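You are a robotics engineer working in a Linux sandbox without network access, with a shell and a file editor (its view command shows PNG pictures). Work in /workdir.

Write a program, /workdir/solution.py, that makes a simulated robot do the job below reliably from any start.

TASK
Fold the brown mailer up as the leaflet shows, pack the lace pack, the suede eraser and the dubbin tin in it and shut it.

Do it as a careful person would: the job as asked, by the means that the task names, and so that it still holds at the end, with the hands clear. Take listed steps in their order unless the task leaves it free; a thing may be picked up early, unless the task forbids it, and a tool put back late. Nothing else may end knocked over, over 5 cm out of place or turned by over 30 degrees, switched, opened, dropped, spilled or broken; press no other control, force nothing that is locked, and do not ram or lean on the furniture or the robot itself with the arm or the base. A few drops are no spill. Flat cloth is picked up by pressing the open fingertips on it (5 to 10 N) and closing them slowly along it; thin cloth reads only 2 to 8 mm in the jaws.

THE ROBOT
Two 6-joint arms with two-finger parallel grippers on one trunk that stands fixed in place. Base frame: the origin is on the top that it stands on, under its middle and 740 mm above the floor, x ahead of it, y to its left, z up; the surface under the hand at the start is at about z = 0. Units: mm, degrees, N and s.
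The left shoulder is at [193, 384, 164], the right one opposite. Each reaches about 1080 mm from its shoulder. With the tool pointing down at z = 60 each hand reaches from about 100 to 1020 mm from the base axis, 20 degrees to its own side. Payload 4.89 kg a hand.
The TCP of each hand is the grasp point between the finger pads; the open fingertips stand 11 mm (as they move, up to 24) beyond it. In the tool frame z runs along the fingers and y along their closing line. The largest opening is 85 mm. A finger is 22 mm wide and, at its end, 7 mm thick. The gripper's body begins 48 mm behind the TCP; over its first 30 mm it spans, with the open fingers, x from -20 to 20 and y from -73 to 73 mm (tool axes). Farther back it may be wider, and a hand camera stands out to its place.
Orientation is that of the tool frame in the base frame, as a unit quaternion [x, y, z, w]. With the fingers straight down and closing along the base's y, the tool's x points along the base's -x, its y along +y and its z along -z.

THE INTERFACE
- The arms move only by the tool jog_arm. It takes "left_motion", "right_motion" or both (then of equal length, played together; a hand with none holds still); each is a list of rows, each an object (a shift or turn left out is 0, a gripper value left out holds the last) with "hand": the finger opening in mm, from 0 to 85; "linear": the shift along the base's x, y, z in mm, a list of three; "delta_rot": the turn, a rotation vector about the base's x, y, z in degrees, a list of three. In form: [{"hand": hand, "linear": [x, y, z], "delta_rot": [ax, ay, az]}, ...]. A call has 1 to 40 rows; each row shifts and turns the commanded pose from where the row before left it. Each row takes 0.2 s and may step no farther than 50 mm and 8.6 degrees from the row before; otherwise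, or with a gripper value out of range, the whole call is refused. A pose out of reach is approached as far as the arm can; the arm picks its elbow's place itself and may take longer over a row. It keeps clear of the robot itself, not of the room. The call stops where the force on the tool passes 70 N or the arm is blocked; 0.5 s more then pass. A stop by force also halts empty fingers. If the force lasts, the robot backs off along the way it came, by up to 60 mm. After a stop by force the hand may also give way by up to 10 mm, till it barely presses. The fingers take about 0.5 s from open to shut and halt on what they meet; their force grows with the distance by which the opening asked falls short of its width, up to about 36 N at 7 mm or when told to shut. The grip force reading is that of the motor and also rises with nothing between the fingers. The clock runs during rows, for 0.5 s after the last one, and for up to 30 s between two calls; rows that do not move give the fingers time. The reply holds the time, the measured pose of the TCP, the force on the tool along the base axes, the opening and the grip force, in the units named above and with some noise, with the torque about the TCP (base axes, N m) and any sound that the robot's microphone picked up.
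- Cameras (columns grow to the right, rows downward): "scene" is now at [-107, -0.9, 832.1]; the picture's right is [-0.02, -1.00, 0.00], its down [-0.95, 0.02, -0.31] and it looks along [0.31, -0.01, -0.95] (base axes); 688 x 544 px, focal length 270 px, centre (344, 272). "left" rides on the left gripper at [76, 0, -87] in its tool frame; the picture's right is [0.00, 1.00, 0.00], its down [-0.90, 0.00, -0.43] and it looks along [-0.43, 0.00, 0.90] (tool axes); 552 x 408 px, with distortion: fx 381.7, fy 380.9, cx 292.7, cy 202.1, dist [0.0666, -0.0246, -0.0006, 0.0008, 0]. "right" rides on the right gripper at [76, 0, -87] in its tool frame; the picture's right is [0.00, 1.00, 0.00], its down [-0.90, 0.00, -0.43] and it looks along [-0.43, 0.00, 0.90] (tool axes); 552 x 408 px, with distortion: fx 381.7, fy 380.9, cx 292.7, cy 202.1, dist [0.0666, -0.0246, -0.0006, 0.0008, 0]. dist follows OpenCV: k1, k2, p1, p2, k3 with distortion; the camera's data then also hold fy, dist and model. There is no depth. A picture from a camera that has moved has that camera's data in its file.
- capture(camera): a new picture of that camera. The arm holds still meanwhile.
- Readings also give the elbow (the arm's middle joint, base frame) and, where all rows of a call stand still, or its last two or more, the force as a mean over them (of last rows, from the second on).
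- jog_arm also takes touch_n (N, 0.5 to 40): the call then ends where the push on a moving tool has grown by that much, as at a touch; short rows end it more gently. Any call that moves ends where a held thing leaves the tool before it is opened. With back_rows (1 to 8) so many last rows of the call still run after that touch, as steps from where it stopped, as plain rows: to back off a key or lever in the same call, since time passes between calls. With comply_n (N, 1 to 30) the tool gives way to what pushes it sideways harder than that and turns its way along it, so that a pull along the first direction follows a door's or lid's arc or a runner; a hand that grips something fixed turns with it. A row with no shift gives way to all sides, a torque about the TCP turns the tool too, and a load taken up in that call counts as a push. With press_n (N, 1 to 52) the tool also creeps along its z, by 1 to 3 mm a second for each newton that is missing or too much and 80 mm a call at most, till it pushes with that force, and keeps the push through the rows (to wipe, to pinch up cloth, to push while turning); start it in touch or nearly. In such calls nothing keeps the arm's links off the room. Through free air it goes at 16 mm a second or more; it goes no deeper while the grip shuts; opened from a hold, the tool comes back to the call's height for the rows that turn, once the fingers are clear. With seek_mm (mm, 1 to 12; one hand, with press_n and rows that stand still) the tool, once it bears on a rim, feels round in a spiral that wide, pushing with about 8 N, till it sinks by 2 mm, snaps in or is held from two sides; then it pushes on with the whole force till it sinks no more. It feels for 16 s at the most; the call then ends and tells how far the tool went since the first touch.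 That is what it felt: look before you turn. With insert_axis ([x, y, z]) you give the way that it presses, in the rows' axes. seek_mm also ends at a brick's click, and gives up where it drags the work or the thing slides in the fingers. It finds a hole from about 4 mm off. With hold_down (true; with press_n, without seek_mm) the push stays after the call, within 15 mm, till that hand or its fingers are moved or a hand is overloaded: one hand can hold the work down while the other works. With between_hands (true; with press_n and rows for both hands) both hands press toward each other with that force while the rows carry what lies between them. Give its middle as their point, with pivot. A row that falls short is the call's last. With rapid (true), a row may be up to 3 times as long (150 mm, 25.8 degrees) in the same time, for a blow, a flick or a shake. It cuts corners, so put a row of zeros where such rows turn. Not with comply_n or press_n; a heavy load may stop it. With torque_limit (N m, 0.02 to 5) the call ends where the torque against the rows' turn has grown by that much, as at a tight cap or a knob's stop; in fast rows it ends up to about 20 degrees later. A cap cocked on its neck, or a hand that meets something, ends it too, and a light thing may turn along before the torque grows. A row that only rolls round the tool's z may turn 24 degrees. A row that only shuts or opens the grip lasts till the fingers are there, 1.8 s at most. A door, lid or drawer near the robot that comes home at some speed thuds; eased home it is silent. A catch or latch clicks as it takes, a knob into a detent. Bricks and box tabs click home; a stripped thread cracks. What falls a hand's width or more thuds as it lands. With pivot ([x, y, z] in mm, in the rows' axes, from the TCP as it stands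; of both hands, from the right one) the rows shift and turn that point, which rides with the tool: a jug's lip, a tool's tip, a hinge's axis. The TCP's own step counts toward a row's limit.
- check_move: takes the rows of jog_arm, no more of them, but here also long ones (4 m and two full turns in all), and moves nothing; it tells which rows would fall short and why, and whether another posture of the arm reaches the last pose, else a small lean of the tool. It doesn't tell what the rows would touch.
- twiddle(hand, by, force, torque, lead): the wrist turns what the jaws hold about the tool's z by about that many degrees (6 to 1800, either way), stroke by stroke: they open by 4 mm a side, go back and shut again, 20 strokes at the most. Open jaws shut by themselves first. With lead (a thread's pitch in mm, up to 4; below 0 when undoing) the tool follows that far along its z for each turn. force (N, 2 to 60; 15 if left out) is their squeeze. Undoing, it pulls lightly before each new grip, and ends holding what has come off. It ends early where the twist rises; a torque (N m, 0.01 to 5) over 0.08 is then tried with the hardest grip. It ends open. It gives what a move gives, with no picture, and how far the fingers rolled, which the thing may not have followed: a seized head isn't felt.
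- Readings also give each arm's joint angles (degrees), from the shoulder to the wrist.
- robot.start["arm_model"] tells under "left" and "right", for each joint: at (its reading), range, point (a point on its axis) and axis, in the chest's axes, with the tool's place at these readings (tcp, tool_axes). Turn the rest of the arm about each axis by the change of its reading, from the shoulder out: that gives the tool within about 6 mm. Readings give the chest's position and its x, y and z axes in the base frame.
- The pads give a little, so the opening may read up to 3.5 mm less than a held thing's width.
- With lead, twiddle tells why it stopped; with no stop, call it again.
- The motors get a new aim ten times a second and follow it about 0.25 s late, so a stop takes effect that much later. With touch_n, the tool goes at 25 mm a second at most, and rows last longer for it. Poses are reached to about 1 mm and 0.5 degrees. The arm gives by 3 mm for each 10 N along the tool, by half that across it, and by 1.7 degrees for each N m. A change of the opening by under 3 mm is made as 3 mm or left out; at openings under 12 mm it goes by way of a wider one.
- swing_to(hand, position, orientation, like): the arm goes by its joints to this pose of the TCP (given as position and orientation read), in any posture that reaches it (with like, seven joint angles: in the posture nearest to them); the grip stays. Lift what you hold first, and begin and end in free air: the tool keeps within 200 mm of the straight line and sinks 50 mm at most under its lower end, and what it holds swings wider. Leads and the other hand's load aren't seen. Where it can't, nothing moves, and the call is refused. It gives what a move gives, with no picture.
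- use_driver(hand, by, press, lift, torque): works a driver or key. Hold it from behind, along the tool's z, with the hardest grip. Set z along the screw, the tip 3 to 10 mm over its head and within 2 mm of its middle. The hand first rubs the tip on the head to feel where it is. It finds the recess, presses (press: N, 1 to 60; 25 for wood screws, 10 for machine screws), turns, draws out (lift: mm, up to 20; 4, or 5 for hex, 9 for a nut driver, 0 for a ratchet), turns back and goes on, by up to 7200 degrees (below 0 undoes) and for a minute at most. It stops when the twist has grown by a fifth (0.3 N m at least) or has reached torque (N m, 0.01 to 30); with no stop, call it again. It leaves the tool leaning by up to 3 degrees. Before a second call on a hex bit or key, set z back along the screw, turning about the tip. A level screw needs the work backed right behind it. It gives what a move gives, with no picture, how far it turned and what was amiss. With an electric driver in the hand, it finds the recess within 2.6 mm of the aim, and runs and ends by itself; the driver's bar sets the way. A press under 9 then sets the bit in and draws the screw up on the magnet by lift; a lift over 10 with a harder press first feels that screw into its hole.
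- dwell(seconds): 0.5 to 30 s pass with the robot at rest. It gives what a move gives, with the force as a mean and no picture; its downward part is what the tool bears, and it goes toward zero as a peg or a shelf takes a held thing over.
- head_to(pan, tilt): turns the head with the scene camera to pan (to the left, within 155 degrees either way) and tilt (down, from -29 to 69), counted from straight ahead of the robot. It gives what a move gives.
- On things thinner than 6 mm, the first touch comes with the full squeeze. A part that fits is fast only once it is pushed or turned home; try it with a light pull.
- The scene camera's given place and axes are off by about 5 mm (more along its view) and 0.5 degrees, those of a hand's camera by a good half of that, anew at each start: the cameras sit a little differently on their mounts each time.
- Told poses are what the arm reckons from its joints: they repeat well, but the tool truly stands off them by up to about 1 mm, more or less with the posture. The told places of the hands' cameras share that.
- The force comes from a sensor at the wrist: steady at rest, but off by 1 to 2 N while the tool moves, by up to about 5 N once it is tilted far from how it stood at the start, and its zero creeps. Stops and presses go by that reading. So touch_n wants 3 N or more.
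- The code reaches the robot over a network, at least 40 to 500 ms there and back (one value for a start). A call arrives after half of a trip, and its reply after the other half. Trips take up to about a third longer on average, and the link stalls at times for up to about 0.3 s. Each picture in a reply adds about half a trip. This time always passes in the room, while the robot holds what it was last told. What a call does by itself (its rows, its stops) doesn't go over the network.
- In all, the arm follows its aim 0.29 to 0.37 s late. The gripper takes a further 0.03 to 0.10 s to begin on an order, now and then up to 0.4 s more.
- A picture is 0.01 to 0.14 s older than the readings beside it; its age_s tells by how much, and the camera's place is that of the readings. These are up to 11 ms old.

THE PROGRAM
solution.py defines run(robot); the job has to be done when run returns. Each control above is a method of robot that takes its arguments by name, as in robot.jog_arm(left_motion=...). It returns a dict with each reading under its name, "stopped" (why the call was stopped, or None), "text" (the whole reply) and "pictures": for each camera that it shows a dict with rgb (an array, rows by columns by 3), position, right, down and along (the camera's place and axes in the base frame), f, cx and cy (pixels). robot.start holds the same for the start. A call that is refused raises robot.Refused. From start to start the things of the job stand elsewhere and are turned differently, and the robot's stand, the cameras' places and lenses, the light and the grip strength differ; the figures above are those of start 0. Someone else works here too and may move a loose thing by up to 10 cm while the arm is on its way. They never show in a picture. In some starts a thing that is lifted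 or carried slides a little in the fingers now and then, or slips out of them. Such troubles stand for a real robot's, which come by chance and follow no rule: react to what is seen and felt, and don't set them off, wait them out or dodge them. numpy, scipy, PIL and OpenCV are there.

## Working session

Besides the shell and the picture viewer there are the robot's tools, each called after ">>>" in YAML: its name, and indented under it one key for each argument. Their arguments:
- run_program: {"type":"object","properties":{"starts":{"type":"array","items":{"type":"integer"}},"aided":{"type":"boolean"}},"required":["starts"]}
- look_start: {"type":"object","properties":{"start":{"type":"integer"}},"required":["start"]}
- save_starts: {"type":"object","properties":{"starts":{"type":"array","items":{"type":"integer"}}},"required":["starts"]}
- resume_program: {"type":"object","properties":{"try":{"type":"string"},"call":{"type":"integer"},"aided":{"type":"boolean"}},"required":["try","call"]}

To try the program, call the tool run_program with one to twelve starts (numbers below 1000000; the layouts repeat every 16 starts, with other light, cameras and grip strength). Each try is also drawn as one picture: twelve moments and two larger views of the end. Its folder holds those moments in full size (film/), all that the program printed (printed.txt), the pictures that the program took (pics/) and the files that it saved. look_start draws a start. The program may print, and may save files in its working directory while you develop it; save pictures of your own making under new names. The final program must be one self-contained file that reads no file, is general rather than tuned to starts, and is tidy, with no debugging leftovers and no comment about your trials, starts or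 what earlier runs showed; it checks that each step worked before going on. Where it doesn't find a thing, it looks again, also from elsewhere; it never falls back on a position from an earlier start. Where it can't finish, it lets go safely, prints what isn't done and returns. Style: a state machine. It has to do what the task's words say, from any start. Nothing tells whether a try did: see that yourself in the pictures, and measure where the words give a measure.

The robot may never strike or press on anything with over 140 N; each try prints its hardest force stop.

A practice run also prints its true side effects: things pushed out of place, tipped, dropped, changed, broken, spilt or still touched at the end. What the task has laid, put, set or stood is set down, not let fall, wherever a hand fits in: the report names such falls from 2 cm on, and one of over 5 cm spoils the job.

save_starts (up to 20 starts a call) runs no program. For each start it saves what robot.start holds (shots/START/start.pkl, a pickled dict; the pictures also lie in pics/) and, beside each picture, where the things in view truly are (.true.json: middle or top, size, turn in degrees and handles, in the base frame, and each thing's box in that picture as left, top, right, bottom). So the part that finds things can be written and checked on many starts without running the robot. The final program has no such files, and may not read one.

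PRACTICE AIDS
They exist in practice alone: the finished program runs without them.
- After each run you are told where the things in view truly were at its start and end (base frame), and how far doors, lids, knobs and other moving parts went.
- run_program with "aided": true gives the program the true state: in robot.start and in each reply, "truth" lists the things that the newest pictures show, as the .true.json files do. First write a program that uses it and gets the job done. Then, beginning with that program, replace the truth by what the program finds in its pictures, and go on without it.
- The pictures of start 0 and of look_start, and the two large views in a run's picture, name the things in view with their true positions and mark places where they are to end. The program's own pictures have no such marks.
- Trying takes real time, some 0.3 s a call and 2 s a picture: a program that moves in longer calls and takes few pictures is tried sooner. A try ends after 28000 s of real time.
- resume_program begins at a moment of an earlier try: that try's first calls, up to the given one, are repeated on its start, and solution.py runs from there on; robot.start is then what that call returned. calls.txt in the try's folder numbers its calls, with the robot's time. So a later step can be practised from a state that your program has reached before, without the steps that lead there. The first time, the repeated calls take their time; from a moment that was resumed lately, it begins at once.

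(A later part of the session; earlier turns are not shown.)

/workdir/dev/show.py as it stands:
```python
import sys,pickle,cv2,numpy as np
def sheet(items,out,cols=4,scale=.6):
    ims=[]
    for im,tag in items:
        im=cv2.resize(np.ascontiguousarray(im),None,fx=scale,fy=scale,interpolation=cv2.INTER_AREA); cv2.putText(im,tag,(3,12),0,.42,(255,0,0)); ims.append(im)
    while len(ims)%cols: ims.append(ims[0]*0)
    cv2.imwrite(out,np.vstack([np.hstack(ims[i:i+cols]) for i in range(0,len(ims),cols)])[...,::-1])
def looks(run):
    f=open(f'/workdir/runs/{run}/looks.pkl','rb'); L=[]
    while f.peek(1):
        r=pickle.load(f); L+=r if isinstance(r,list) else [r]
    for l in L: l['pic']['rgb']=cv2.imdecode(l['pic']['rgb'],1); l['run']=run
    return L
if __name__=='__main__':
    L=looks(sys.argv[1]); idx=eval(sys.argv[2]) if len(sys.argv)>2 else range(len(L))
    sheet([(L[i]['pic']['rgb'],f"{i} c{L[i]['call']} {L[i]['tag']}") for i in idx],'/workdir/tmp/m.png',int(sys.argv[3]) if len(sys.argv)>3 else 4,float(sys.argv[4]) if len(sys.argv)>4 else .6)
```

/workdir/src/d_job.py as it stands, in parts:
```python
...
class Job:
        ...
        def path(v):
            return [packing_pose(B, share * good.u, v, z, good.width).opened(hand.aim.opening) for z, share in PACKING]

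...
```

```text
truly, at the end (base frame, mm): orange t-shirt middle [351.0, 300.0, 30.0], its own corners (two of the hem, then the upper outer ends) [[274.0, 321.0, 2.0], [340.0, 271.0, 4.0], [339.0, 214.0, 1.0], [296.0, 389.0, 1.0]], the middle of its top edge [450.0, 275.0, 9.0], 18% lying open; brown mailer left wall top middle [305.0, 64.0, 77.0], turned to 87.8 degrees (shut 90.0, open 0.0); brown mailer left outer wall middle [304.0, 67.0, 39.0], turned to 89.6 degrees (shut 90.0, open 0.0); yellow t-shirt middle [317.0, -507.0, 30.0], its own corners (two of the hem, then the upper outer ends) [[283.0, -579.0, 2.0], [343.0, -523.0, 4.0], [399.0, -533.0, 1.0], [220.0, -545.0, 1.0]], the middle of its top edge [359.0, -414.0, 9.0], 18% lying open; brown mailer left inner wall middle [305.0, 60.0, 40.0], turned to 91.6 degrees (shut 90.0, open 0.0); brown mailer right wall top middle [329.0, -105.0, 77.0], turned to 88.8 degrees (shut 90.0, open 0.0); brown mailer lid middle [317.0, -21.0, 74.0], turned to 91.5 degrees (shut 90.0, open 0.0); brown mailer right outer wall middle [329.0, -108.0, 39.0], turned to 89.6 degrees (shut 90.0, open 0.0); brown mailer right lid wing middle [330.0, -96.0, 47.0], turned to 90.5 degrees (shut 90.0, open 0.0); brown mailer right inner wall middle [328.0, -101.0, 40.0], turned to 90.6 degrees (shut 90.0, open 0.0); brown mailer back wall middle [367.0, -13.0, 39.0], turned to 91.0 degrees (shut 90.0, open 0.0); goods tray middle [115.0, 266.0, 6.0], turned -86.0 degrees; brown mailer tuck flap middle [268.0, -28.0, 38.0], turned to 88.2 degrees (shut 90.0, open 0.0); brown mailer front wall middle [265.0, -28.0, 39.0], turned to 89.3 degrees (shut 90.0, open 0.0); folded blue t-shirt middle [571.0, -503.0, 31.0], turned -89.0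 degrees; mailer leaflet middle [562.0, -31.0, 133.0], turned -86.0 degrees
truly, parts that move: brown mailer left lid wing turns from 90 (shut) to 0 (open) degrees: 0 at the start, 0 to 172 on the way, 90.7 at the end; brown mailer tuck flap turns from 90 (shut) to 0 (open) degrees: -0 at the start, -0.2 to 118.3 on the way, 88.2 at the end; brown mailer lid turns from 90 (shut) to 0 (open) degrees: -0 at the start, -15.5 to 91.5 on the way, 91.5 at the end; brown mailer left back ear turns from 90 (shut) to 0 (open) degrees: 0 at the start, -36.2 to 90 on the way, 89.5 at the end; brown mailer back wall turns from 90 (shut) to 0 (open) degrees: -0 at the start, -0 to 150.7 on the way, 91 at the end; brown mailer left wall top turns from 90 (shut) to 0 (open) degrees: 0 at the start, 0 to 94.2 on the way, 87.8 at the end; brown mailer left outer wall turns from 90 (shut) to 0 (open) degrees: -0 at the start, -0.2 to 90.3 on the way, 89.6 at the end; brown mailer left inner wall turns from 90 (shut) to 0 (open) degrees: 0 at the start, 0 to 109.3 on the way, 91.6 at the end
[453] !   lid z 74.2
[457] !   repeats {'make room round the mailer': 3}

start 208: the program ran to its end; ended at 1055 s after 426 calls; force stops 0; side effects: none; picture: runs/061_start208/film.png
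truly, at the start (base frame, mm): brown mailer middle [152.0, -126.0, 2.0], turned -92.0 degrees; lace pack middle [188.0, 274.0, 12.0], turned -89.0 degrees; brown mailer inside top [156.0, -126.0, 3.0], turned -92.0 degrees; suede eraser middle [132.0, 271.0, 12.0], turned -84.0 degrees; dubbin tin middle [64.0, 267.0, 13.0], turned -87.0 degrees; door lever middle [664.0, 661.0, 281.0], turned to -0.0 degrees (shut 0.0, open 40.0); mailer leaflet middle [542.0, -4.0, 133.0], turned -85.0 degrees; brown mailer left lid wing middle [332.0, -29.0, 2.0], turned to 0.0 degrees (shut 90.0, open 0.0); brown mailer left back ear middle [244.0, -22.0, 2.0], turned to 0.0 degrees (shut 90.0, open 0.0); orange t-shirt middle [351.0, 300.0, 30.0], its own corners (two of the hem, then the upper outer ends) [[274.0, 321.0, 2.0], [340.0, 271.0, 4.0], [339.0, 214.0, 1.0], [296.0, 389.0, 1.0]], the middle of its top edge [450.0, 275.0, 9.0], 18% lying open; brown mailer tuck flap middle [412.0, -137.0, 2.0], turned to -0.0 degrees (shut 90.0, open 0.0); brown mailer lid middle [329.0, -133.0, 2.0], turned to -0.0 degrees (shut 90.0, open 0.0); door middle [664.0, 950.0, 259.0], turned to 0.0 degrees (shut 0.0, open 100.0); brown mailer left inner wall middle [161.0, 81.0, 2.0], turned to 0.0 degrees (shut 90.0, open 0.0); brown mailer left wall top middle [159.0, 41.0, 2.0], turned to 0.0 degrees (shut 90.0, open 0.0); brown mailer left outer wall middle [158.0, 0.0, 2.0], turned to -0.0 degrees (shut 90.0, open 0.0)
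truly, at the end (base frame, mm): orange t-shirt middle [351.0, 300.0, 30.0], its own corners (two of the hem, then the upper outer ends) [[274.0, 321.0, 2.0], [340.0, 271.0, 4.0], [339.0, 214.0, 1.0], [296.0, 389.0, 1.0]], the middle of its top edge [450.0, 275.0, 9.0], 18% lying open; brown mailer left wall top middle [306.0, 63.0, 77.0], turned to 88.6 degrees (shut 90.0, open 0.0); brown mailer left inner wall middle [306.0, 59.0, 40.0], turned to 90.8 degrees (shut 90.0, open 0.0); yellow t-shirt middle [317.0, -507.0, 30.0], its own corners (two of the hem, then the upper outer ends) [[283.0, -579.0, 2.0], [343.0, -523.0, 4.0], [399.0, -533.0, 1.0], [220.0, -545.0, 1.0]], the middle of its top edge [359.0, -414.0, 9.0], 18% lying open; brown mailer right wall top middle [326.0, -106.0, 76.0], turned to 92.3 degrees (shut 90.0, open 0.0); brown mailer lid middle [316.0, -21.0, 74.0], turned to 91.5 degrees (shut 90.0, open 0.0); brown mailer right outer wall middle [326.0, -109.0, 39.0], turned to 89.6 degrees (shut 90.0, open 0.0); brown mailer right lid wing middle [328.0, -98.0, 47.0], turned to 89.5 degrees (shut 90.0, open 0.0); brown mailer right inner wall middle [326.0, -102.0, 40.0], turned to 87.1 degrees (shut 90.0, open 0.0); mailer leaflet middle [542.0, -4.0, 133.0], turned -85.0 degrees; goods tray middle [120.0, 270.0, 6.0], turned -87.0 degrees; brown mailer tuck flap middle [267.0, -27.0, 38.0], turned to 88.2 degrees (shut 90.0, open 0.0); brown mailer front wall middle [264.0, -27.0, 39.0], turned to 89.3 degrees (shut 90.0, open 0.0); folded blue t-shirt middle [571.0, -503.0, 31.0], turned -89.0 degrees; folded teal t-shirt middle [579.0, -498.0, 10.0], turned -91.0 degrees
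truly, parts that move: door lever turns from 0 (shut) to 40 (open) degrees: -0 at the start, -0 to -0 on the way, -0 at the end; brown mailer left lid wing turns from 90 (shut) to 0 (open) degrees: 0 at the start, 0 to 172 on the way, 89.6 at the end; brown mailer left back ear turns from 90 (shut) to 0 (open) degrees: 0 at the start, -32.1 to 90 on the way, 89.5 at the end; brown mailer tuck flap turns from 90 (shut) to 0 (open) degrees: -0 at the start, -0.5 to 117.1 on the way, 88.2 at the end; brown mailer lid turns from 90 (shut) to 0 (open) degrees: -0 at the start, -16.1 to 91.5 on the way, 91.5 at the end; door turns from 0 (shut) to 100 (open) degrees: 0 at the start, 0 to 0 on the way, 0 at the end; brown mailer left inner wall turns from 90 (shut) to 0 (open) degrees: 0 at the start, 0 to 109.2 on the way, 90.8 at the end; brown mailer left wall top turns from 90 (shut) to 0 (open) degrees: 0 at the start, -0.1 to 94.6 on the way, 88.6 at the end
[421] !   lid z 74.6
[425] !   repeats {'make room round the mailer': 2}

start 209: the program ran to its end; ended at 1051 s after 432 calls; force stops 0; side effects: none; picture: runs/061_start209/film.png
truly, at the start (base frame, mm): brown mailer middle [160.0, -94.0, 2.0], turned -93.0 degrees; lace pack middle [190.0, 260.0, 12.0], turned -84.0 degrees; brown mailer inside top [164.0, -95.0, 3.0], turned -93.0 degrees; suede eraser middle [135.0, 253.0, 12.0], turned -79.0 degrees; dubbin tin middle [67.0, 243.0, 13.0], turned -82.0 degrees; door lever middle [664.0, 661.0, 281.0], turned to -0.0 degrees (shut 0.0, open 40.0); mailer leaflet middle [609.0, -25.0, 133.0], turned -91.0 degrees; brown mailer left lid wing middle [342.0, -1.0, 2.0], turned to 0.0 degrees (shut 90.0, open 0.0); brown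 mailer tuck flap middle [420.0, -110.0, 2.0], turned to -0.0 degrees (shut 90.0, open 0.0); brown mailer lid middle [337.0, -105.0, 2.0], turned to -0.0 degrees (shut 90.0, open 0.0); brown mailer left back ear middle [254.0, 8.0, 2.0], turned to 0.0 degrees (shut 90.0, open 0.0); brown mailer back wall middle [249.0, -100.0, 2.0], turned to -0.0 degrees (shut 90.0, open 0.0); door middle [664.0, 950.0, 259.0], turned to 0.0 degrees (shut 0.0, open 100.0); orange t-shirt middle [351.0, 300.0, 30.0], its own corners (two of the hem, then the upper outer ends) [[274.0, 321.0, 2.0], [340.0, 271.0, 4.0], [339.0, 214.0, 1.0], [296.0, 389.0, 1.0]], the middle of its top edge [450.0, 275.0, 9.0], 18% lying open; brown mailer right lid wing middle [329.0, -209.0, 2.0], turned to 0.0 degrees (shut 90.0, open 0.0); brown mailer left outer wall middle [168.0, 31.0, 2.0], turned to -0.0 degrees (shut 90.0, open 0.0)
truly, at the end (base frame, mm): orange t-shirt middle [351.0, 300.0, 30.0], its own corners (two of the hem, then the upper outer ends) [[274.0, 321.0, 2.0], [340.0, 271.0, 4.0], [339.0, 214.0, 1.0], [296.0, 389.0, 1.0]], the middle of its top edge [450.0, 275.0, 9.0], 18% lying open; brown mailer left wall top middle [306.0, 65.0, 76.0], turned to 94.0 degrees (shut 90.0, open 0.0); brown mailer left outer wall middle [306.0, 69.0, 39.0], turned to 89.7 degrees (shut 90.0, open 0.0); brown mailer left inner wall middle [307.0, 62.0, 39.0], turned to 85.4 degrees (shut 90.0, open 0.0); yellow t-shirt middle [317.0, -507.0, 30.0], its own corners (two of the hem, then the upper outer ends) [[283.0, -579.0, 2.0], [343.0, -523.0, 4.0], [399.0, -533.0, 1.0], [220.0, -545.0, 1.0]], the middle of its top edge [359.0, -414.0, 9.0], 18% lying open; brown mailer right wall top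 middle [329.0, -104.0, 77.0], turned to 88.7 degrees (shut 90.0, open 0.0); brown mailer lid middle [318.0, -19.0, 74.0], turned to 91.5 degrees (shut 90.0, open 0.0); brown mailer right outer wall middle [329.0, -107.0, 39.0], turned to 89.6 degrees (shut 90.0, open 0.0); brown mailer right lid wing middle [330.0, -95.0, 47.0], turned to 89.8 degrees (shut 90.0, open 0.0); brown mailer right inner wall middle [328.0, -100.0, 40.0], turned to 90.7 degrees (shut 90.0, open 0.0); brown mailer back wall middle [368.0, -12.0, 39.0], turned to 91.0 degrees (shut 90.0, open 0.0); goods tray middle [123.0, 251.0, 6.0], turned -82.0 degrees; brown mailer tuck flap middle [269.0, -26.0, 38.0], turned to 88.2 degrees (shut 90.0, open 0.0); brown mailer front wall middle [266.0, -26.0, 39.0], turned to 89.3 degrees (shut 90.0, open 0.0); folded blue t-shirt middle [571.0, -503.0, 31.0], turned -89.0 degrees; folded teal t-shirt middle [579.0, -498.0, 10.0], turned -91.0 degrees
truly, parts that move: door lever turns from 0 (shut) to 40 (open) degrees: -0 at the start, -0 to -0 on the way, -0 at the end; brown mailer left lid wing turns from 90 (shut) to 0 (open) degrees: 0 at the start, 0 to 172 on the way, 89.3 at the end; brown mailer tuck flap turns from 90 (shut) to 0 (open) degrees: -0 at the start, -0.4 to 118.1 on the way, 88.2 at the end; brown mailer lid turns from 90 (shut) to 0 (open) degrees: -0 at the start, -16.8 to 91.5 on the way, 91.5 at the end; brown mailer left back ear turns from 90 (shut) to 0 (open) degrees: 0 at the start, -29.8 to 90 on the way, 89.5 at the end; brown mailer back wall turns from 90 (shut) to 0 (open) degrees: -0 at the start, -0 to 149.7 on the way, 91 at the end; door turns from 0 (shut) to 100 (open) degrees: 0 at the start, 0 to 0 on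 the way, 0 at the end; brown mailer right lid wing turns from 90 (shut) to 0 (open) degrees: 0 at the start, 0 to 172 on the way, 89.8 at the end
[427] !   lid z 74.4
[431] !   repeats {'make room round the mailer': 3}

start 210: the program ran to its end; ended at 1291 s after 475 calls; force stops 0; side effects: none; picture: runs/061_start210/film.png
truly, at the start (base frame, mm): brown mailer middle [153.0, -85.0, 2.0], turned -69.0 degrees; lace pack middle [188.0, 237.0, 12.0], turned -96.0 degrees; brown mailer inside top [157.0, -83.0, 3.0], turned -69.0 degrees; suede eraser middle [132.0, 241.0, 12.0], turned -91.0 degrees; dubbin tin middle [65.0, 246.0, 13.0], turned -94.0 degrees; door lever middle [664.0, 661.0, 281.0], turned to -0.0 degrees (shut 0.0, open 40.0); mailer leaflet middle [582.0, -55.0, 133.0], turned -81.0 degrees; brown mailer tuck flap middle [396.0, 8.0, 2.0], turned to -0.0 degrees (shut 90.0, open 0.0); brown mailer lid middle [318.0, -22.0, 2.0], turned to -0.0 degrees (shut 90.0, open 0.0); brown mailer left lid wing middle [280.0, 75.0, 2.0], turned to 0.0 degrees (shut 90.0, open 0.0); orange t-shirt middle [351.0, 300.0, 30.0], its own corners (two of the hem, then the upper outer ends) [[274.0, 321.0, 2.0], [340.0, 271.0, 4.0], [339.0, 214.0, 1.0], [296.0, 389.0, 1.0]], the middle of its top edge [450.0, 275.0, 9.0], 18% lying open; brown mailer right lid wing middle [354.0, -120.0, 2.0], turned to 0.0 degrees (shut 90.0, open 0.0); door middle [664.0, 950.0, 259.0], turned to 0.0 degrees (shut 0.0, open 100.0); brown mailer back wall middle [236.0, -53.0, 2.0], turned to -0.0 degrees (shut 90.0, open 0.0); brown mailer left back ear middle [197.0, 47.0, 2.0], turned to 0.0 degrees (shut 90.0, open 0.0); brown mailer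 right back ear middle [273.0, -154.0, 2.0], turned to 0.0 degrees (shut 90.0, open 0.0)
truly, at the end (base frame, mm): orange t-shirt middle [351.0, 300.0, 30.0], its own corners (two of the hem, then the upper outer ends) [[274.0, 321.0, 2.0], [340.0, 271.0, 4.0], [339.0, 214.0, 1.0], [296.0, 389.0, 1.0]], the middle of its top edge [450.0, 275.0, 9.0], 18% lying open; yellow t-shirt middle [317.0, -507.0, 30.0], its own corners (two of the hem, then the upper outer ends) [[283.0, -579.0, 2.0], [343.0, -523.0, 4.0], [399.0, -533.0, 1.0], [220.0, -545.0, 1.0]], the middle of its top edge [359.0, -414.0, 9.0], 18% lying open; brown mailer right wall top middle [326.0, -105.0, 76.0], turned to 92.4 degrees (shut 90.0, open 0.0); brown mailer lid middle [315.0, -20.0, 74.0], turned to 91.5 degrees (shut 90.0, open 0.0); brown mailer right outer wall middle [326.0, -108.0, 39.0], turned to 89.6 degrees (shut 90.0, open 0.0); brown mailer right lid wing middle [327.0, -96.0, 47.0], turned to 90.3 degrees (shut 90.0, open 0.0); goods tray middle [120.0, 244.0, 6.0], turned -94.0 degrees; brown mailer tuck flap middle [267.0, -26.0, 38.0], turned to 88.2 degrees (shut 90.0, open 0.0); brown mailer front wall middle [264.0, -27.0, 39.0], turned to 89.3 degrees (shut 90.0, open 0.0); folded blue t-shirt middle [571.0, -503.0, 31.0], turned -89.0 degrees; folded teal t-shirt middle [579.0, -498.0, 10.0], turned -91.0 degrees; mailer leaflet middle [582.0, -55.0, 133.0], turned -81.0 degrees
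truly, parts that move: door lever turns from 0 (shut) to 40 (open) degrees: -0 at the start, -0 to -0 on the way, -0 at the end; brown mailer tuck flap turns from 90 (shut) to 0 (open) degrees: -0 at the start, -0.4 to 118.4 on the way, 88.2 at the end; brown mailer lid turns from 90 (shut) to 0 (open) degrees: -0 at the start, -16.5 to 91.5 on the way, 91.5 at the end; brown mailer left lid wing turns from 90 (shut) to 0 (open) degrees: 0 at the start, -0.1 to 172 on the way, 90 at the end; brown mailer right lid wing turns from 90 (shut) to 0 (open) degrees: 0 at the start, -0.1 to 172 on the way, 90.3 at the end; door turns from 0 (shut) to 100 (open) degrees: 0 at the start, 0 to 0 on the way, 0 at the end; brown mailer back wall turns from 90 (shut) to 0 (open) degrees: -0 at the start, -0 to 150.5 on the way, 91 at the end; brown mailer left back ear turns from 90 (shut) to 0 (open) degrees: 0 at the start, -34.7 to 90 on the way, 89.5 at the end
[470] !   lid z 74.4
[474] !   repeats {'lift the lid off the table': 3, 'make room round the mailer': 3}

start 211: the program ran to its end; ended at 1194 s after 505 calls; force stops 0; side effects: none; picture: runs/061_start211/film.png
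truly, at the start (base frame, mm): brown mailer middle [162.0, -84.0, 2.0], turned -58.0 degrees; lace pack middle [153.0, 246.0, 12.0], turned -101.0 degrees; brown mailer inside top [165.0, -82.0, 3.0], turned -58.0 degrees; suede eraser middle [98.0, 255.0, 12.0], turned -96.0 degrees; dubbin tin middle [31.0, 265.0, 13.0], turned -99.0 degrees; mailer leaflet middle [558.0, -74.0, 133.0], turned -95.0 degrees; brown mailer tuck flap middle [383.0, 52.0, 2.0], turned to -0.0 degrees (shut 90.0, open 0.0); brown mailer lid middle [312.0, 8.0, 2.0], turned to -0.0 degrees (shut 90.0, open 0.0); brown mailer right lid wing middle [366.0, -81.0, 2.0], turned to 0.0 degrees (shut 90.0, open 0.0); brown mailer left lid wing middle [256.0, 97.0, 2.0], turned to 0.0 degrees (shut 90.0, open 0.0); brown mailer back wall middle [238.0, -37.0, 2.0], turned to -0.0 degrees (shut 90.0, open 0.0); brown mailer right back ear middle [293.0, -130.0, 2.0], turned to 0.0 degrees (shut 90.0, open 0.0); door lever middle [664.0, 661.0, 281.0], turned to -0.0 degrees (shut 0.0, open 40.0); brown mailer left back ear middle [180.0, 54.0, 2.0], turned to 0.0 degrees (shut 90.0, open 0.0); door middle [664.0, 950.0, 259.0], turned to 0.0 degrees (shut 0.0, open 100.0); orange t-shirt middle [351.0, 300.0, 30.0], its own corners (two of the hem, then the upper outer ends) [[274.0, 321.0, 2.0], [340.0, 271.0, 4.0], [339.0, 214.0, 1.0], [296.0, 389.0, 1.0]], the middle of its top edge [450.0, 275.0, 9.0], 18% lying open
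truly, at the end (base frame, mm): orange t-shirt middle [351.0, 300.0, 30.0], its own corners (two of the hem, then the upper outer ends) [[274.0, 321.0, 2.0], [340.0, 271.0, 4.0], [339.0, 214.0, 1.0], [296.0, 389.0, 1.0]], the middle of its top edge [450.0, 275.0, 9.0], 18% lying open; brown mailer left wall top middle [308.0, 63.0, 77.0], turned to 86.6 degrees (shut 90.0, open 0.0); brown mailer left lid wing middle [311.0, 55.0, 47.0], turned to 89.2 degrees (shut 90.0, open 0.0); brown mailer left outer wall middle [307.0, 66.0, 39.0], turned to 89.6 degrees (shut 90.0, open 0.0); yellow t-shirt middle [317.0, -507.0, 30.0], its own corners (two of the hem, then the upper outer ends) [[283.0, -579.0, 2.0], [343.0, -523.0, 4.0], [399.0, -533.0, 1.0], [220.0, -545.0, 1.0]], the middle of its top edge [359.0, -414.0, 9.0], 18% lying open; brown mailer right wall top middle [329.0, -106.0, 77.0], turned to 89.7 degrees (shut 90.0, open 0.0); brown mailer lid middle [318.0, -22.0, 74.0], turned to 91.5 degrees (shut 90.0, open 0.0); brown mailer right outer wall middle [329.0, -110.0, 39.0], turned to 89.6 degrees (shut 90.0, open 0.0); brown mailer right lid wing middle [330.0, -98.0, 47.0], turned to 89.2 degrees (shut 90.0, open 0.0); brown mailer right inner wall middle [328.0, -103.0, 40.0], turned to 89.8 degrees (shut 90.0, open 0.0); brown mailer back wall middle [369.0, -16.0, 39.0], turned to 91.0 degrees (shut 90.0, open 0.0); brown mailer tuck flap middle [270.0, -28.0, 38.0], turned to 88.2 degrees (shut 90.0, open 0.0); brown mailer front wall middle [267.0, -28.0, 39.0], turned to 89.3 degrees (shut 90.0, open 0.0); folded blue t-shirt middle [571.0, -503.0, 31.0], turned -89.0 degrees; mailer leaflet middle [558.0, -74.0, 133.0], turned -95.0 degrees; goods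 tray middle [86.0, 257.0, 6.0], turned -99.0 degrees
truly, parts that move: brown mailer tuck flap turns from 90 (shut) to 0 (open) degrees: -0 at the start, -0.8 to 119.4 on the way, 88.2 at the end; brown mailer lid turns from 90 (shut) to 0 (open) degrees: -0 at the start, -15.3 to 91.5 on the way, 91.5 at the end; brown mailer right lid wing turns from 90 (shut) to 0 (open) degrees: 0 at the start, 0 to 172 on the way, 89.2 at the end; brown mailer left lid wing turns from 90 (shut) to 0 (open) degrees: 0 at the start, -0.1 to 172 on the way, 89.2 at the end; brown mailer back wall turns from 90 (shut) to 0 (open) degrees: -0 at the start, -0 to 149.6 on the way, 91 at the end; brown mailer right back ear turns from 90 (shut) to 0 (open) degrees: 0 at the start, -29.2 to 165.5 on the way, 89.5 at the end; door lever turns from 0 (shut) to 40 (open) degrees: -0 at the start, -0 to -0 on the way, -0 at the end; brown mailer left back ear turns from 90 (shut) to 0 (open) degrees: 0 at the start, -29.2 to 90 on the way, 89.5 at the end
[500] !   lid z 74.8
[504] !   repeats {'lift the lid off the table': 2, 'make room round the mailer': 3, 'lock the left wall': 2}
```

```bash
cd /workdir; cat > dev/ends.py <<'E'
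import sys,glob,os; sys.path.insert(0,'/workdir/dev')
from show import *
items=[]
for r in sorted(glob.glob(f'/workdir/runs/{sys.argv[1]}_start*')):
    L=looks(os.path.basename(r)); P=[l for l in L if l['tag'].startswith(('pack','set the box')) ]
    for l in (P[-1],L[-1]): items.append((l['pic']['rgb'][90:330,130:460],r[-3:]+' '+l['tag'][:22]))
sheet(items,'/workdir/tmp/m.png',6,.8)
E
python3 dev/ends.py 061; grep -h "Trying\|Stopping" runs/061_start*/log.txt | sort | uniq -c
```

```text
(no output)
```

View /workdir/tmp/m.png

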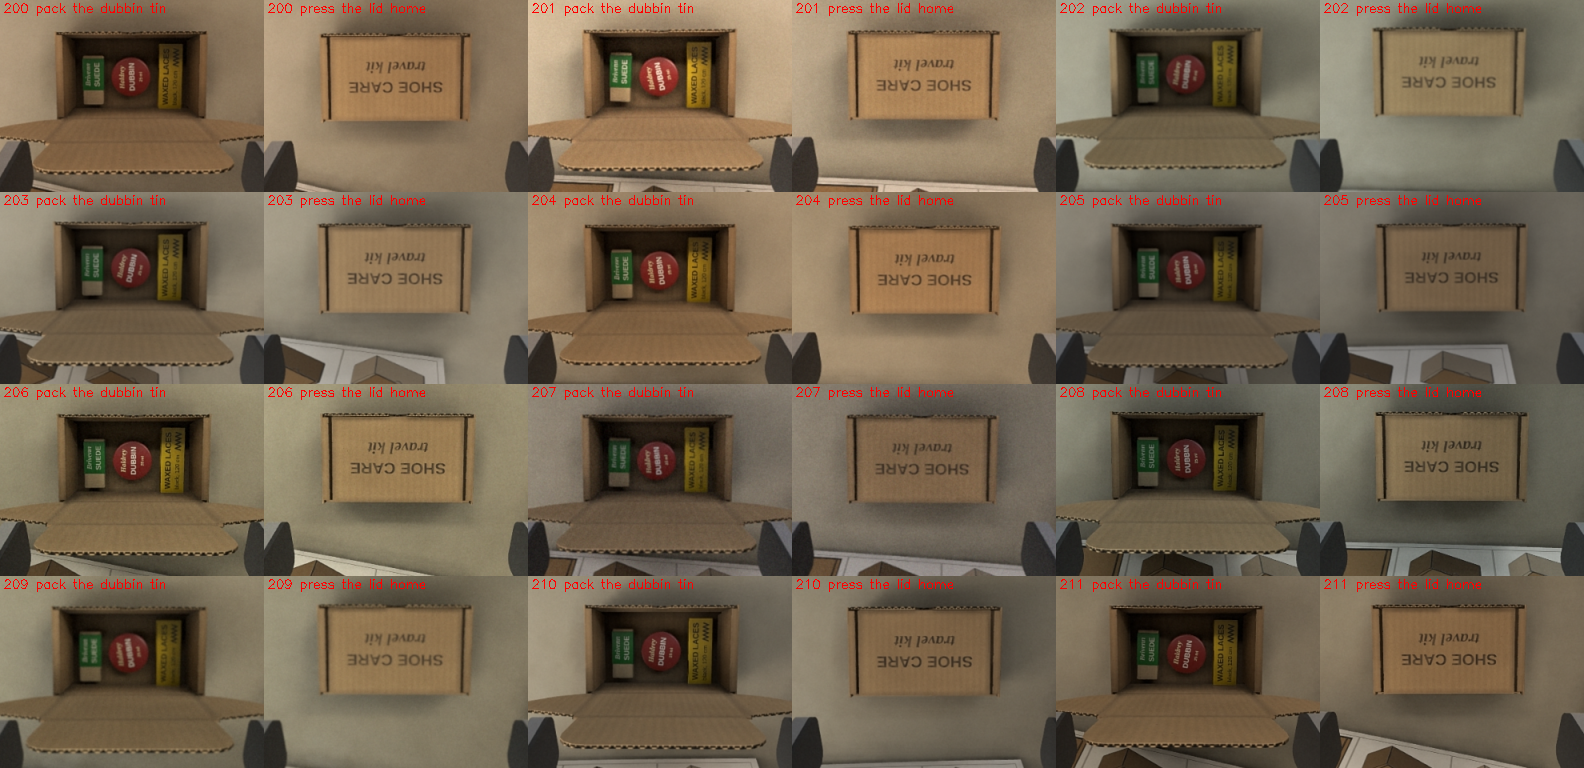

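View /workdir/runs/061_start209/film.png

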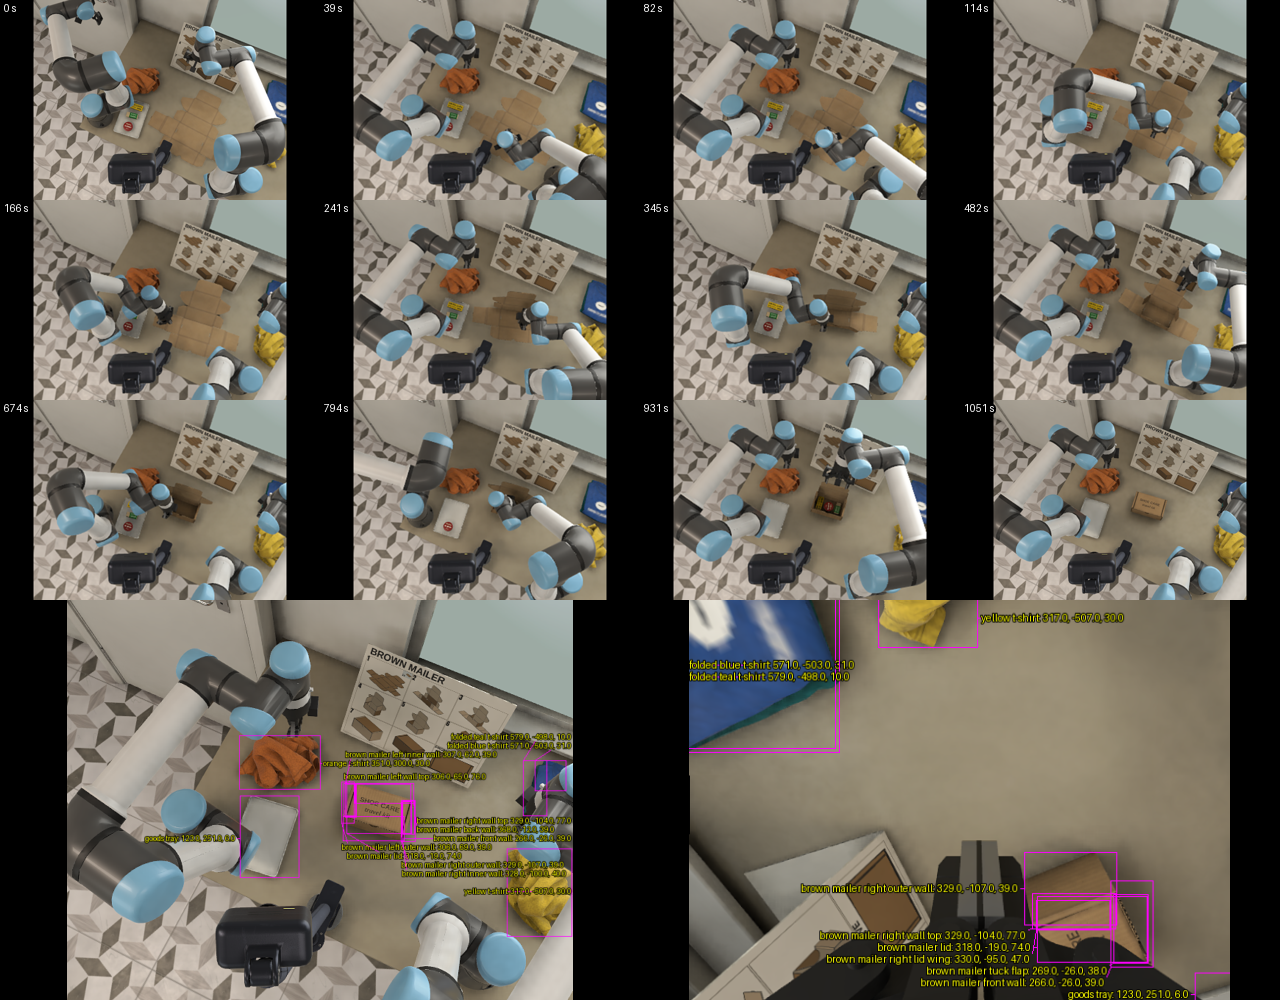

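```bash
cd /workdir; grep -h -- "->" runs/061_start*/log.txt | cut -c1-90 | head; grep -h "overhang" runs/061_start*/log.txt | awk '{$1="";print}' | cut -c1-40 | paste - - - ; cat dev/chk.py; grep -h "lift the lid\|make room" runs/061_start210/log.txt runs/061_start211/log.txt runs/061_start200/log.txt | cut -c1-120
```

```text
 overhang [ 0. -1.4] ag1.00	 overhang [-0.2 1.4] ag0.81	 overhang [-0.5 -1.8] ag1.00
 overhang [ 0.9 -1.5] ag1.00	 overhang [0.3 1.6] ag0.47	 overhang [ 0.2 -3.6] ag0.97
 overhang [ 0.4 -1.4] ag1.00	 overhang [-0.4 1.7] ag0.82	 overhang [ 0.6 -1.9] ag1.00
 overhang [-0.1 -1.4] ag1.00	 overhang [-0.6 2.8] ag0.83	 overhang [-0.2 -1.8] ag1.00
 overhang [ 0.5 -2.2] ag1.00	 overhang [0.7 1.9] ag0.78	 overhang [ 0.7 -1.8] ag1.00
 overhang [-0.5 -1. ] ag1.00	 overhang [-0.8 1.6] ag0.83	 overhang [-0.5 -2.6] ag0.97
 overhang [-0.6 -1.9] ag1.00	 overhang [0.8 3.3] ag0.79	 overhang [ 1. -1.5] ag0.94
 overhang [ 0.7 -0.8] ag0.98	 overhang [0.6 2.7] ag0.81	 overhang [ 0.2 -1. ] ag1.00
 overhang [0.5 0.1] ag0.95	 overhang [-0. 1.9] ag0.82	 overhang [ 0.5 -2.7] ag1.00
 overhang [ 0.9 -1. ] ag1.00	 overhang [0.7 3. ] ag0.83	 overhang [ 0.5 -1.3] ag1.00
 overhang [-0.4 -1.1] ag1.00	 overhang [-0.2 3.5] ag0.81	 overhang [-0.8 -2.2] ag1.00
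 overhang [ 0.3 -0.4] ag0.95	 overhang [0.1 2.8] ag0.71	 overhang [-0.1 -3.3] ag1.00
import sys; sys.path.insert(0,'/workdir/dev')
exec(open('/workdir/src/a_core.py').read())
exec(open('/workdir/src/b_paths.py').read())
import geo,kin
np.set_printoptions(precision=1,suppress=True)
def check(tag,hand,B,pose,ang,other=None,n=2,**kw):
    """pose in base frame; B an unmirrored frame"""
    p,R=pose.tcp,pose.axes
    r=geo.armcheck(hand,p,R,pose.opening)
    if r is None: print(tag,'no ik'); return
    c=geo.clear(B.local(p),B.axes.T@R,pose.opening,ang,**kw)[:n]
    o=''
    if other is not None:
        r2=kin.arm('left' if hand=='right' else 'right',other.tcp,other.axes,other.opening)
        o=kin.pairs(r['caps'],r2[1])
    print(f"{tag} {hand[0]} el{r['q'][2]:.0f} q6 {r['q'][4]:.0f} q7 {r['q'][5]:.0f} self{r['self']} post{r['post'][0]} leaf{r['leaf']} low{r['low']}",c,o)
def ev(hand,poses,others=None):
    o=[]; oh='left' if hand=='right' else 'right'
    for k,p in enumerate(poses):
        r=geo.armcheck(hand,p.tcp,p.axes,p.opening)
        d=999
        if r and others is not None:
            q=others; r2=kin.arm(oh,q.tcp,q.axes,q.opening); d=kin.pairs(r['caps'],r2[1])[0] if r2 else -99
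        o.append((r['q'][2],r['self'][0],r['leaf'],r['post'][0],d) if r else (999,-99,-99,-99,-99))
    o=np.array(o); return f"el{o[:,0].max():.0f} s{o[:,1].min():.0f} lf{o[:,2].min():.0f} p{o[:,3].min():.0f}"+(f" o{o[:,4].min():.0f}" if others is not None else '')
def armpanel(hand,B,pose,ang,names=None):
    """least clearance between the arm's links and the panels"""
    r=kin.arm(hand,pose.tcp,pose.axes,pose.opening)
    if r is None: return (-99,'noik')
    best=(999,'')
    for n,pan in geo.panels(ang).items():
        if names and n not in names: continue
        for k,a,b,rad in r[1]:
            if k in('fin','link','base','sh'): continue
            Y=B.local(a+np.linspace(0,1,12)[:,None]*(b-a)); d=geo.pdist(pan,Y).min()-rad
            if d<best[0]: best=(round(float(d)),f'{k}-{n}')
    return best
[35] 96s lift the lid off the table: (150,-82,-70) ag0.88
[56] 162s lift the lid off the table: (146,-80,-70) ag0.88
[76] 222s lift the lid off the table: (144,-79,-71) ag0.85 BW=41
[84] 246s make room round the mailer: (207,-99,-66) ag0.92 BW=37
[91] 265s make room round the mailer: (210,-111,-66) ag0.92
[104] 303s make room round the mailer: (213,-116,-85) ag0.89
!   repeats {'lift the lid off the table': 3, 'make room round the mailer': 3}
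[35] 82s lift the lid off the table: (159,-83,-59) ag0.87
[59] 141s lift the lid off the table: (157,-82,-60) ag0.86 BW=25
[67] 161s make room round the mailer: (208,-101,-56) ag0.91
[74] 178s make room round the mailer: (210,-110,-56) ag0.90
[87] 212s make room round the mailer: (212,-116,-86) ag0.15
!   repeats {'lift the lid off the table': 2, 'make room round the mailer': 3, 'lock the left wall': 2}
[37] 90s lift the lid off the table: (169,-47,-83) ag0.87
[61] 153s lift the lid off the table: (168,-45,-85) ag0.86 BW=41
[70] 176s make room round the mailer: (211,-96,-81) ag0.89 BW=36
[77] 195s make room round the mailer: (212,-109,-80) ag0.89
[90] 228s make room round the mailer: (214,-111,-86) ag0.88
!   repeats {'lift the lid off the table': 2, 'make room round the mailer': 3, 'lock the right wall': 2}
```

```bash
cd /workdir; cat dev/geo.py | head -120; ls dev
```

```text
import numpy as np
from scipy.spatial.transform import Rotation as Rot
import kin
A=lambda *v: np.array(v,float)
EAR=[(0,3),(43,3),(47,7),(47,61),(24,74.5),(0,74.5)]
WING=[(0,3),(20,7),(37,16),(52,29),(65.5,45),(65.5,70),(0,96)]
FLAP=[(0,-72.5),(46,-72.5),(58,-69),(65.5,-61),(68.5,-50),(68.5,50),(65.5,61),(58,69),(46,72.5),(0,72.5)]
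def rect(l,w,w2=None): w2=w2 or w; return [(0,-w),(l,-w2),(l,w2),(0,w)]
def panels(a):
    """name -> (origin, e1 (away from hinge), e2 (along hinge), n (inner face), polygon)"""
    g=lambda k: np.radians(a.get(k,0.)); P={}
    def add(name,o,d,e,n,poly):
        t=g(name); d,n=np.cos(t)*d+np.sin(t)*n,np.cos(t)*n-np.sin(t)*d
        P[name]=(o,d,e,n,np.array(poly,float)); return o,d,e,n
    U,V,Z=np.eye(3); c=1.6*Z
    add('floor',c-88*U,U,V,Z,rect(176,51.5))
    for w,s in (('B',1),('F',-1)):
        o,d,e,n=add(w,c+s*51.5*V,s*V,U,Z,rect(75.5,85))
        for q,t in (('L',-1),('R',1)): add(q+w+'E',o+t*85*U,t*U,d,n,EAR)
        if w=='B':
            o,d,e,n=add('lid',o+75.5*d,d,U,n,rect(99.5,77.5))
            for q,t in (('L',-1),('R',1)): add(q+'W',o+t*77.5*U,t*U,d,n,WING)
            add('flap',o+99.5*d,d,U,n,FLAP)
    for q,t in (('L',-1),('R',1)):
        o,d,e,n=add(q+'O',c+t*88*U,t*U,V,Z,rect(76,53.5))
        o,d,e,n=add(q+'T',o+76*d,d,V,n,rect(6.5,49))
        add(q+'I',o+6.5*d,d,V,n,rect(74,49,46.5))
    return P
def pdist(pan,X):
    o,d,e,n,poly=pan; r=X-o; q=np.stack([r@d,r@e],-1); h=np.abs(r@n)
    a=poly; b=np.roll(poly,-1,0); ab=b-a
    w=q[:,None]-a[None]; t=np.clip((w*ab).sum(-1)/(ab*ab).sum(-1),0,1)
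    D=np.linalg.norm(w-t[...,None]*ab,axis=-1).min(1)
    cr=ab[None,:,0]*w[...,1]-ab[None,:,1]*w[...,0]
    D[(cr>=0).all(1)|(cr<=0).all(1)]=0
    return np.where(D>0,np.hypot(D,np.maximum(h-1.6,0)),h-1.6)
def boxpts(x,y,z,st=6):
    ax=[np.linspace(a,b,max(2,int(np.ceil(abs(b-a)/st))+1)) for a,b in (x,y,z)]
    G=np.stack(np.meshgrid(*ax,indexing='ij'),-1); m=np.ones(G.shape[:3],bool); m[1:-1,1:-1,1:-1]=0
    return G[m]
_c={}
def grip(g):
    g=round(g)
    if g in _c: return _c[g]
    w=g/2; tz=kin.tipz(g); parts={}
    f=[];k=[]
    ky=np.interp(g,[0,40,85],[63,72,75]); kz=np.interp(g,[0,40,85],[-62,-70,-80])
    for s in (1,-1):
        f+=[boxpts((-11,11),(s*w,s*(w+7)),(tz-37,tz),4),boxpts((-9,9),(s*(w+7),s*(w+12.5)),(tz-37,tz-7),5)]
        for t in np.linspace(0,1,7):
            y=(1-t)*(w+25)+t*ky; z=(1-t)*(tz-42)+t*kz
            k.append(boxpts((-17,17),(s*(y-20),s*y),(z-4,z+2),9))
        k.append(boxpts((-19.5,19.5),(s*w,s*(w+20)),(tz-50,tz-38),7))
    parts['fin']=np.vstack(f); parts['link']=np.vstack(k)
    parts['palm']=boxpts((-20,20),(-45,45),(-100,-48),10)
    t=np.radians(np.arange(0,360,15))
    parts['body']=np.vstack([np.stack([r*np.cos(t),r*np.sin(t),z+0*t],-1) for z,r in [(-80,30),(-90,36)]+[(z,39) for z in range(-100,-285,-12)]])
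    parts['cam']=np.vstack([boxpts((72,100),(-22,22),(-115,-80),8),boxpts((38,80),(-12,12),(-125,-108),10)])
    parts['lamp']=boxpts((-56,-38),(-16,16),(-120,-82),7)
    names=np.concatenate([[n]*len(p) for n,p in parts.items()])
    _c[g]=(np.vstack(list(parts.values())),names); return _c[g]
def clear(p,R,g,ang,skip=(),tipskip=(),tipr=14):
    """min clearance of the gripper (pose in the box frame) to each panel"""
    X0,names=grip(g); X=p+X0@R.T; out=[]; tz=kin.tipz(g)
    for n,pan in panels(ang).items():
        if n in skip: continue
        D=pdist(pan,X)
        if n in tipskip: D=np.where(X0[:,2]>tz-tipr,99,D)
        i=D.argmin(); out.append((round(float(D[i]),1),n,str(names[i])))
    m=names!='fin'; i=X[m,2].argmin(); out.append((round(float(X[m,2][i]),1),'table',str(names[m][i])))
    return sorted(out)
def leaflet(c,yaw):
    a=np.radians(yaw); U=A(np.cos(a),np.sin(a),0); V=A(-np.sin(a),np.cos(a),0); t=np.radians(54)
    d=np.cos(t)*V+np.sin(t)*A(0,0,1); L=265/np.sin(t)
    return (A(c[0],c[1],133)-d*L/2,d,U,np.cross(U,d),np.array(rect(L,210),float))
LAY=[((152,-126),-92,(542,-4),-85),((160,-94),-93,(609,-25),-91),((153,-85),-69,(582,-55),-81),((162,-84),-58,(558,-74),-95),((137,-126),-79,(600,-42),-95),((149,-125),-92,(586,-92),-86),((167,-70),-126,(570,-106),-105),((109,-130),-95,(600,-126),-92),((174,-50),-82,(603,-7),-97),((150,-106),-107,(566,18),-85),((101,-147),-99,(597,-6),-84),((130,-126),-83,(532,-146),-90),((170,-10),-122,(597,-64),-84),((145,-105),-70,(546,-118),-82),((147,-128),-128,(569,-101),-93),((165,-76),-104,(562,-31),-86)]
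LEAF=[leaflet(l[2],l[3]) for l in LAY]
def armcheck(hand,p,R,g=0,leaves=LEAF):
    r=kin.arm(hand,p,R,g)
    if r is None: return None
    q,caps=r
    X=np.vstack([p+grip(g)[0][::3]@R.T]); lf=min(pdist(l,X).min() for l in leaves)
    for k,a,b,rad in caps:
        if k in('w1','w2','w3','fa'):
            Y=a+np.linspace(0,1,6)[:,None]*(b-a); lf=min(lf,min(pdist(l,Y).min() for l in leaves)-rad)
    low=min(min(a[2],b[2])-rad for k,a,b,rad in caps if k in('w1','w2','w3','fa'))
    return dict(q=q.round(),self=kin.selfclear(caps),post=kin.pairs([c for c in caps if c[0] not in('sh','base')],kin.POST),leaf=round(float(lf)),low=round(low),caps=caps)
if __name__=='__main__':
    for k,l in enumerate(LEAF):
        print(k,(l[0]+210*l[2]).round(),(l[0]-210*l[2]).round())
base.py
chk.py
d_rig.py
e1.py
e10.py
e11.py
e12.py
e13.py
e14.py
e15.py
e16.py
e17.py
e2.py
e3.py
e4.py
e5.py
e6.py
e7.py
e8.py
e9.py
ed.py
ends.py
eye240.py
eyeof.py
geo.py
kin.py
lay.py
m1_core.py
m2_paths.py
m3_steps.py
mont.py
p1.py
p2.py
p3.py
p4.py
p5.py
p6.py
p7.py
p8.py
show.py
t1.py
t10.py
t11.py
t12.py
t13.py
t14.py
t15.py
t16.py
t17.py
t18.py
t19.py
t2.py
t20.py
t21.py
t3.py
t4.py
t5.py
t6.py
t7.py
t8.py
t9.py
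tools.py
v0.py
v1.py
v2.py
v3.py
v4.py
v5.py
v6.py
v7.py
vlib.py
x_log.py
x_resume.py
x_sab.py
x_truth.py
y1.py
y2.py
```

```bash
cd /workdir; for r in runs/05[789]_start* runs/06*_start*; do f=$r/log.txt; [ -f $f ] || continue; echo -n "${r#runs/} "; grep -E "s (lift the lid|raise the lid)" $f | sed -E 's/.*s (lift|raise) the lid[a-z ]*: \(([0-9-]+),([0-9-]+),([0-9-]+)\)( e\[[^]]*\])? ag[0-9.]+ ?/\1(\4) /' | sed -E 's/(LBE|RBE|LLW|RLW|TF|L)=[-0-9\/]+//g' | tr -s ' ' | tr '\n' ';' | cut -c1-150; echo; done
```

```text
057_start144 lift(-93) BW=39/38;

057_start145 lift(-94) BW=3/5;lift(-95) BW=40/40;

057_start146 lift(-70) ;lift(-71) BW=38/38;

057_start147 lift(-59) ;lift(-60) BW=39/38;

057_start148 lift(-80) BW=39/38;

057_start149 lift(-93) BW=41/39;

057_start150 lift(-127) BW=24/24;raise(-86) BW=41/41;

057_start151 lift(-96) BW=8/9;lift(-96) BW=33/32 ;

057_start152 lift(-83) BW=39/38;

057_start153 lift(-108) BW=28/29;raise(-86) BW=43/42;

057_start155 lift(-84) BW=38/38;

057_start157 lift(-71) ;lift(-72) BW=34/33;

058_start138 lift(-100) BW=22/21;raise(-86) BW=43/42;

058_start140 lift(-123) BW=24/24;raise(-85) BW=42/41;

058_start142 lift(-128) BW=12/13;

058_start143 lift(-105) ;lift(-105) BW=30/31;

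058_start146 lift(-70) ;lift(-71) BW=16/17;raise(-86) BW=43/42;

058_start148 lift(-80) BW=39/39;

058_start149 lift(-93) BW=41/39;

058_start150 lift(-127) ;lift(-128) BW=23/23;raise(-86) BW=42/41;

058_start155 lift(-84) BW=39/38;

058_start157 lift(-71) ;lift(-72) ;lift(-72) BW=19/19;raise(-86) BW=43/42;

059_start160 lift(-93) ;lift(-95) BW=39/38;

059_start161 lift(-95) BW=38/38;

059_start162 lift(-71) BW=39/38;

059_start163 lift(-59) ;lift(-61) BW=38/37;

059_start164 lift(-80) BW=39/38;

059_start165 lift(-93) BW=39/38;

059_start166 lift(-127) BW=23/24;raise(-84) BW=43/41;

059_start167 lift(-96) BW=26/25;raise(-84) BW=43/42;

059_start170 lift(-100) BW=29/27;

059_start172 lift(-123) BW=24/24;raise(-84) BW=43/42;

059_start174 lift(-129) BW=24/24;raise(-84) BW=43/42;

059_start175 lift(-105) ;lift(-106) BW=30/31;raise(-84) BW=43/42;

060_start160 lift(-94) BW=39/38;

060_start161 lift(-95) BW=38/38;

060_start162 lift(-71) BW=39/38;

060_start163 lift(-59) ;lift(-60) BW=30/30;

060_start164 lift(-80) BW=39/38;

060_start165 lift(-93) ;lift(-93) BW=41/40;

060_start166 lift(-126) BW=23/23;raise(-84) BW=44/41;

060_start167 lift(-95) BW=29/28;

060_start170 lift(-100) BW=27/26;raise(-84) BW=44/43;

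060_start172 lift(-123) BW=24/24;raise(-84) BW=43/41;

060_start174 lift(-129) BW=23/24;raise(-84) BW=43/42;

060_start175 lift(-105) BW=29/30;raise(-84) BW=43/42;

061_start200 lift(-83) ;lift(-85) BW=41;

061_start201 lift(-107) BW=3;lift(-108) BW=33;

061_start202 lift(-100) BW=23;raise(-84) BW=43;

061_start203 lift(-84) ;lift(-85) BW=40;

061_start204 lift(-123) ;lift(-124) BW=23;raise(-84) BW=41;

061_start205 lift(-70) ;lift(-72) BW=39;

061_start206 lift(-129) BW=24;raise(-83) BW=43;

061_start207 lift(-105) BW=29;raise(-84) BW=44;

061_start208 lift(-94) BW=39;

061_start209 lift(-95) BW=38;

061_start210 lift(-70) ;lift(-70) ;lift(-71) BW=41;

061_start211 lift(-59) ;lift(-60) BW=25;raise(-86) BW=44;
```

```bash
cd /workdir; sed -n 1,60p runs/061_start210/calls.txt | cut -c1-170
```

```text
1 2.6 s jog_arm
2 3.0 s capture
3 7.5 s jog_arm
4 7.9 s capture
5 14.0 s jog_arm
6 14.4 s capture
7 18.8 s jog_arm
8 19.3 s capture
9 20.9 s jog_arm
10 22.7 s jog_arm
11 26.9 s jog_arm
12 28.8 s jog_arm
13 29.2 s capture
14 33.7 s jog_arm
15 37.7 s jog_arm
16 40.6 s jog_arm
17 45.2 s jog_arm
18 49.1 s jog_arm
19 51.2 s jog_arm
20 56.3 s jog_arm
21 58.6 s jog_arm
22 67.7 s jog_arm
23 76.8 s jog_arm
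24 78.0 s jog_arm
25 80.2 s jog_arm
26 81.6 s jog_arm
27 83.2 s jog_arm
28 84.6 s jog_arm
29 86.7 s jog_arm
30 87.9 s jog_arm
31 89.5 s jog_arm
32 90.9 s jog_arm
33 93.0 s jog_arm
34 96.0 s jog_arm
35 96.4 s capture
36 101.0 s jog_arm
37 104.9 s jog_arm
38 108.8 s jog_arm
39 112.9 s jog_arm
40 116.7 s jog_arm
41 118.8 s jog_arm
42 124.0 s jog_arm
43 125.8 s jog_arm
44 134.8 s jog_arm
45 143.8 s jog_arm
46 144.9 s jog_arm
47 147.2 s jog_arm
48 148.6 s jog_arm
49 150.2 s jog_arm
50 151.6 s jog_arm
51 153.8 s jog_arm
52 155.6 s jog_arm
53 156.6 s jog_arm
54 159.0 s jog_arm
55 162.0 s jog_arm
56 162.3 s capture
57 166.9 s jog_arm
58 168.1 s jog_arm
59 172.1 s jog_arm
60 175.2 s jog_arm
```

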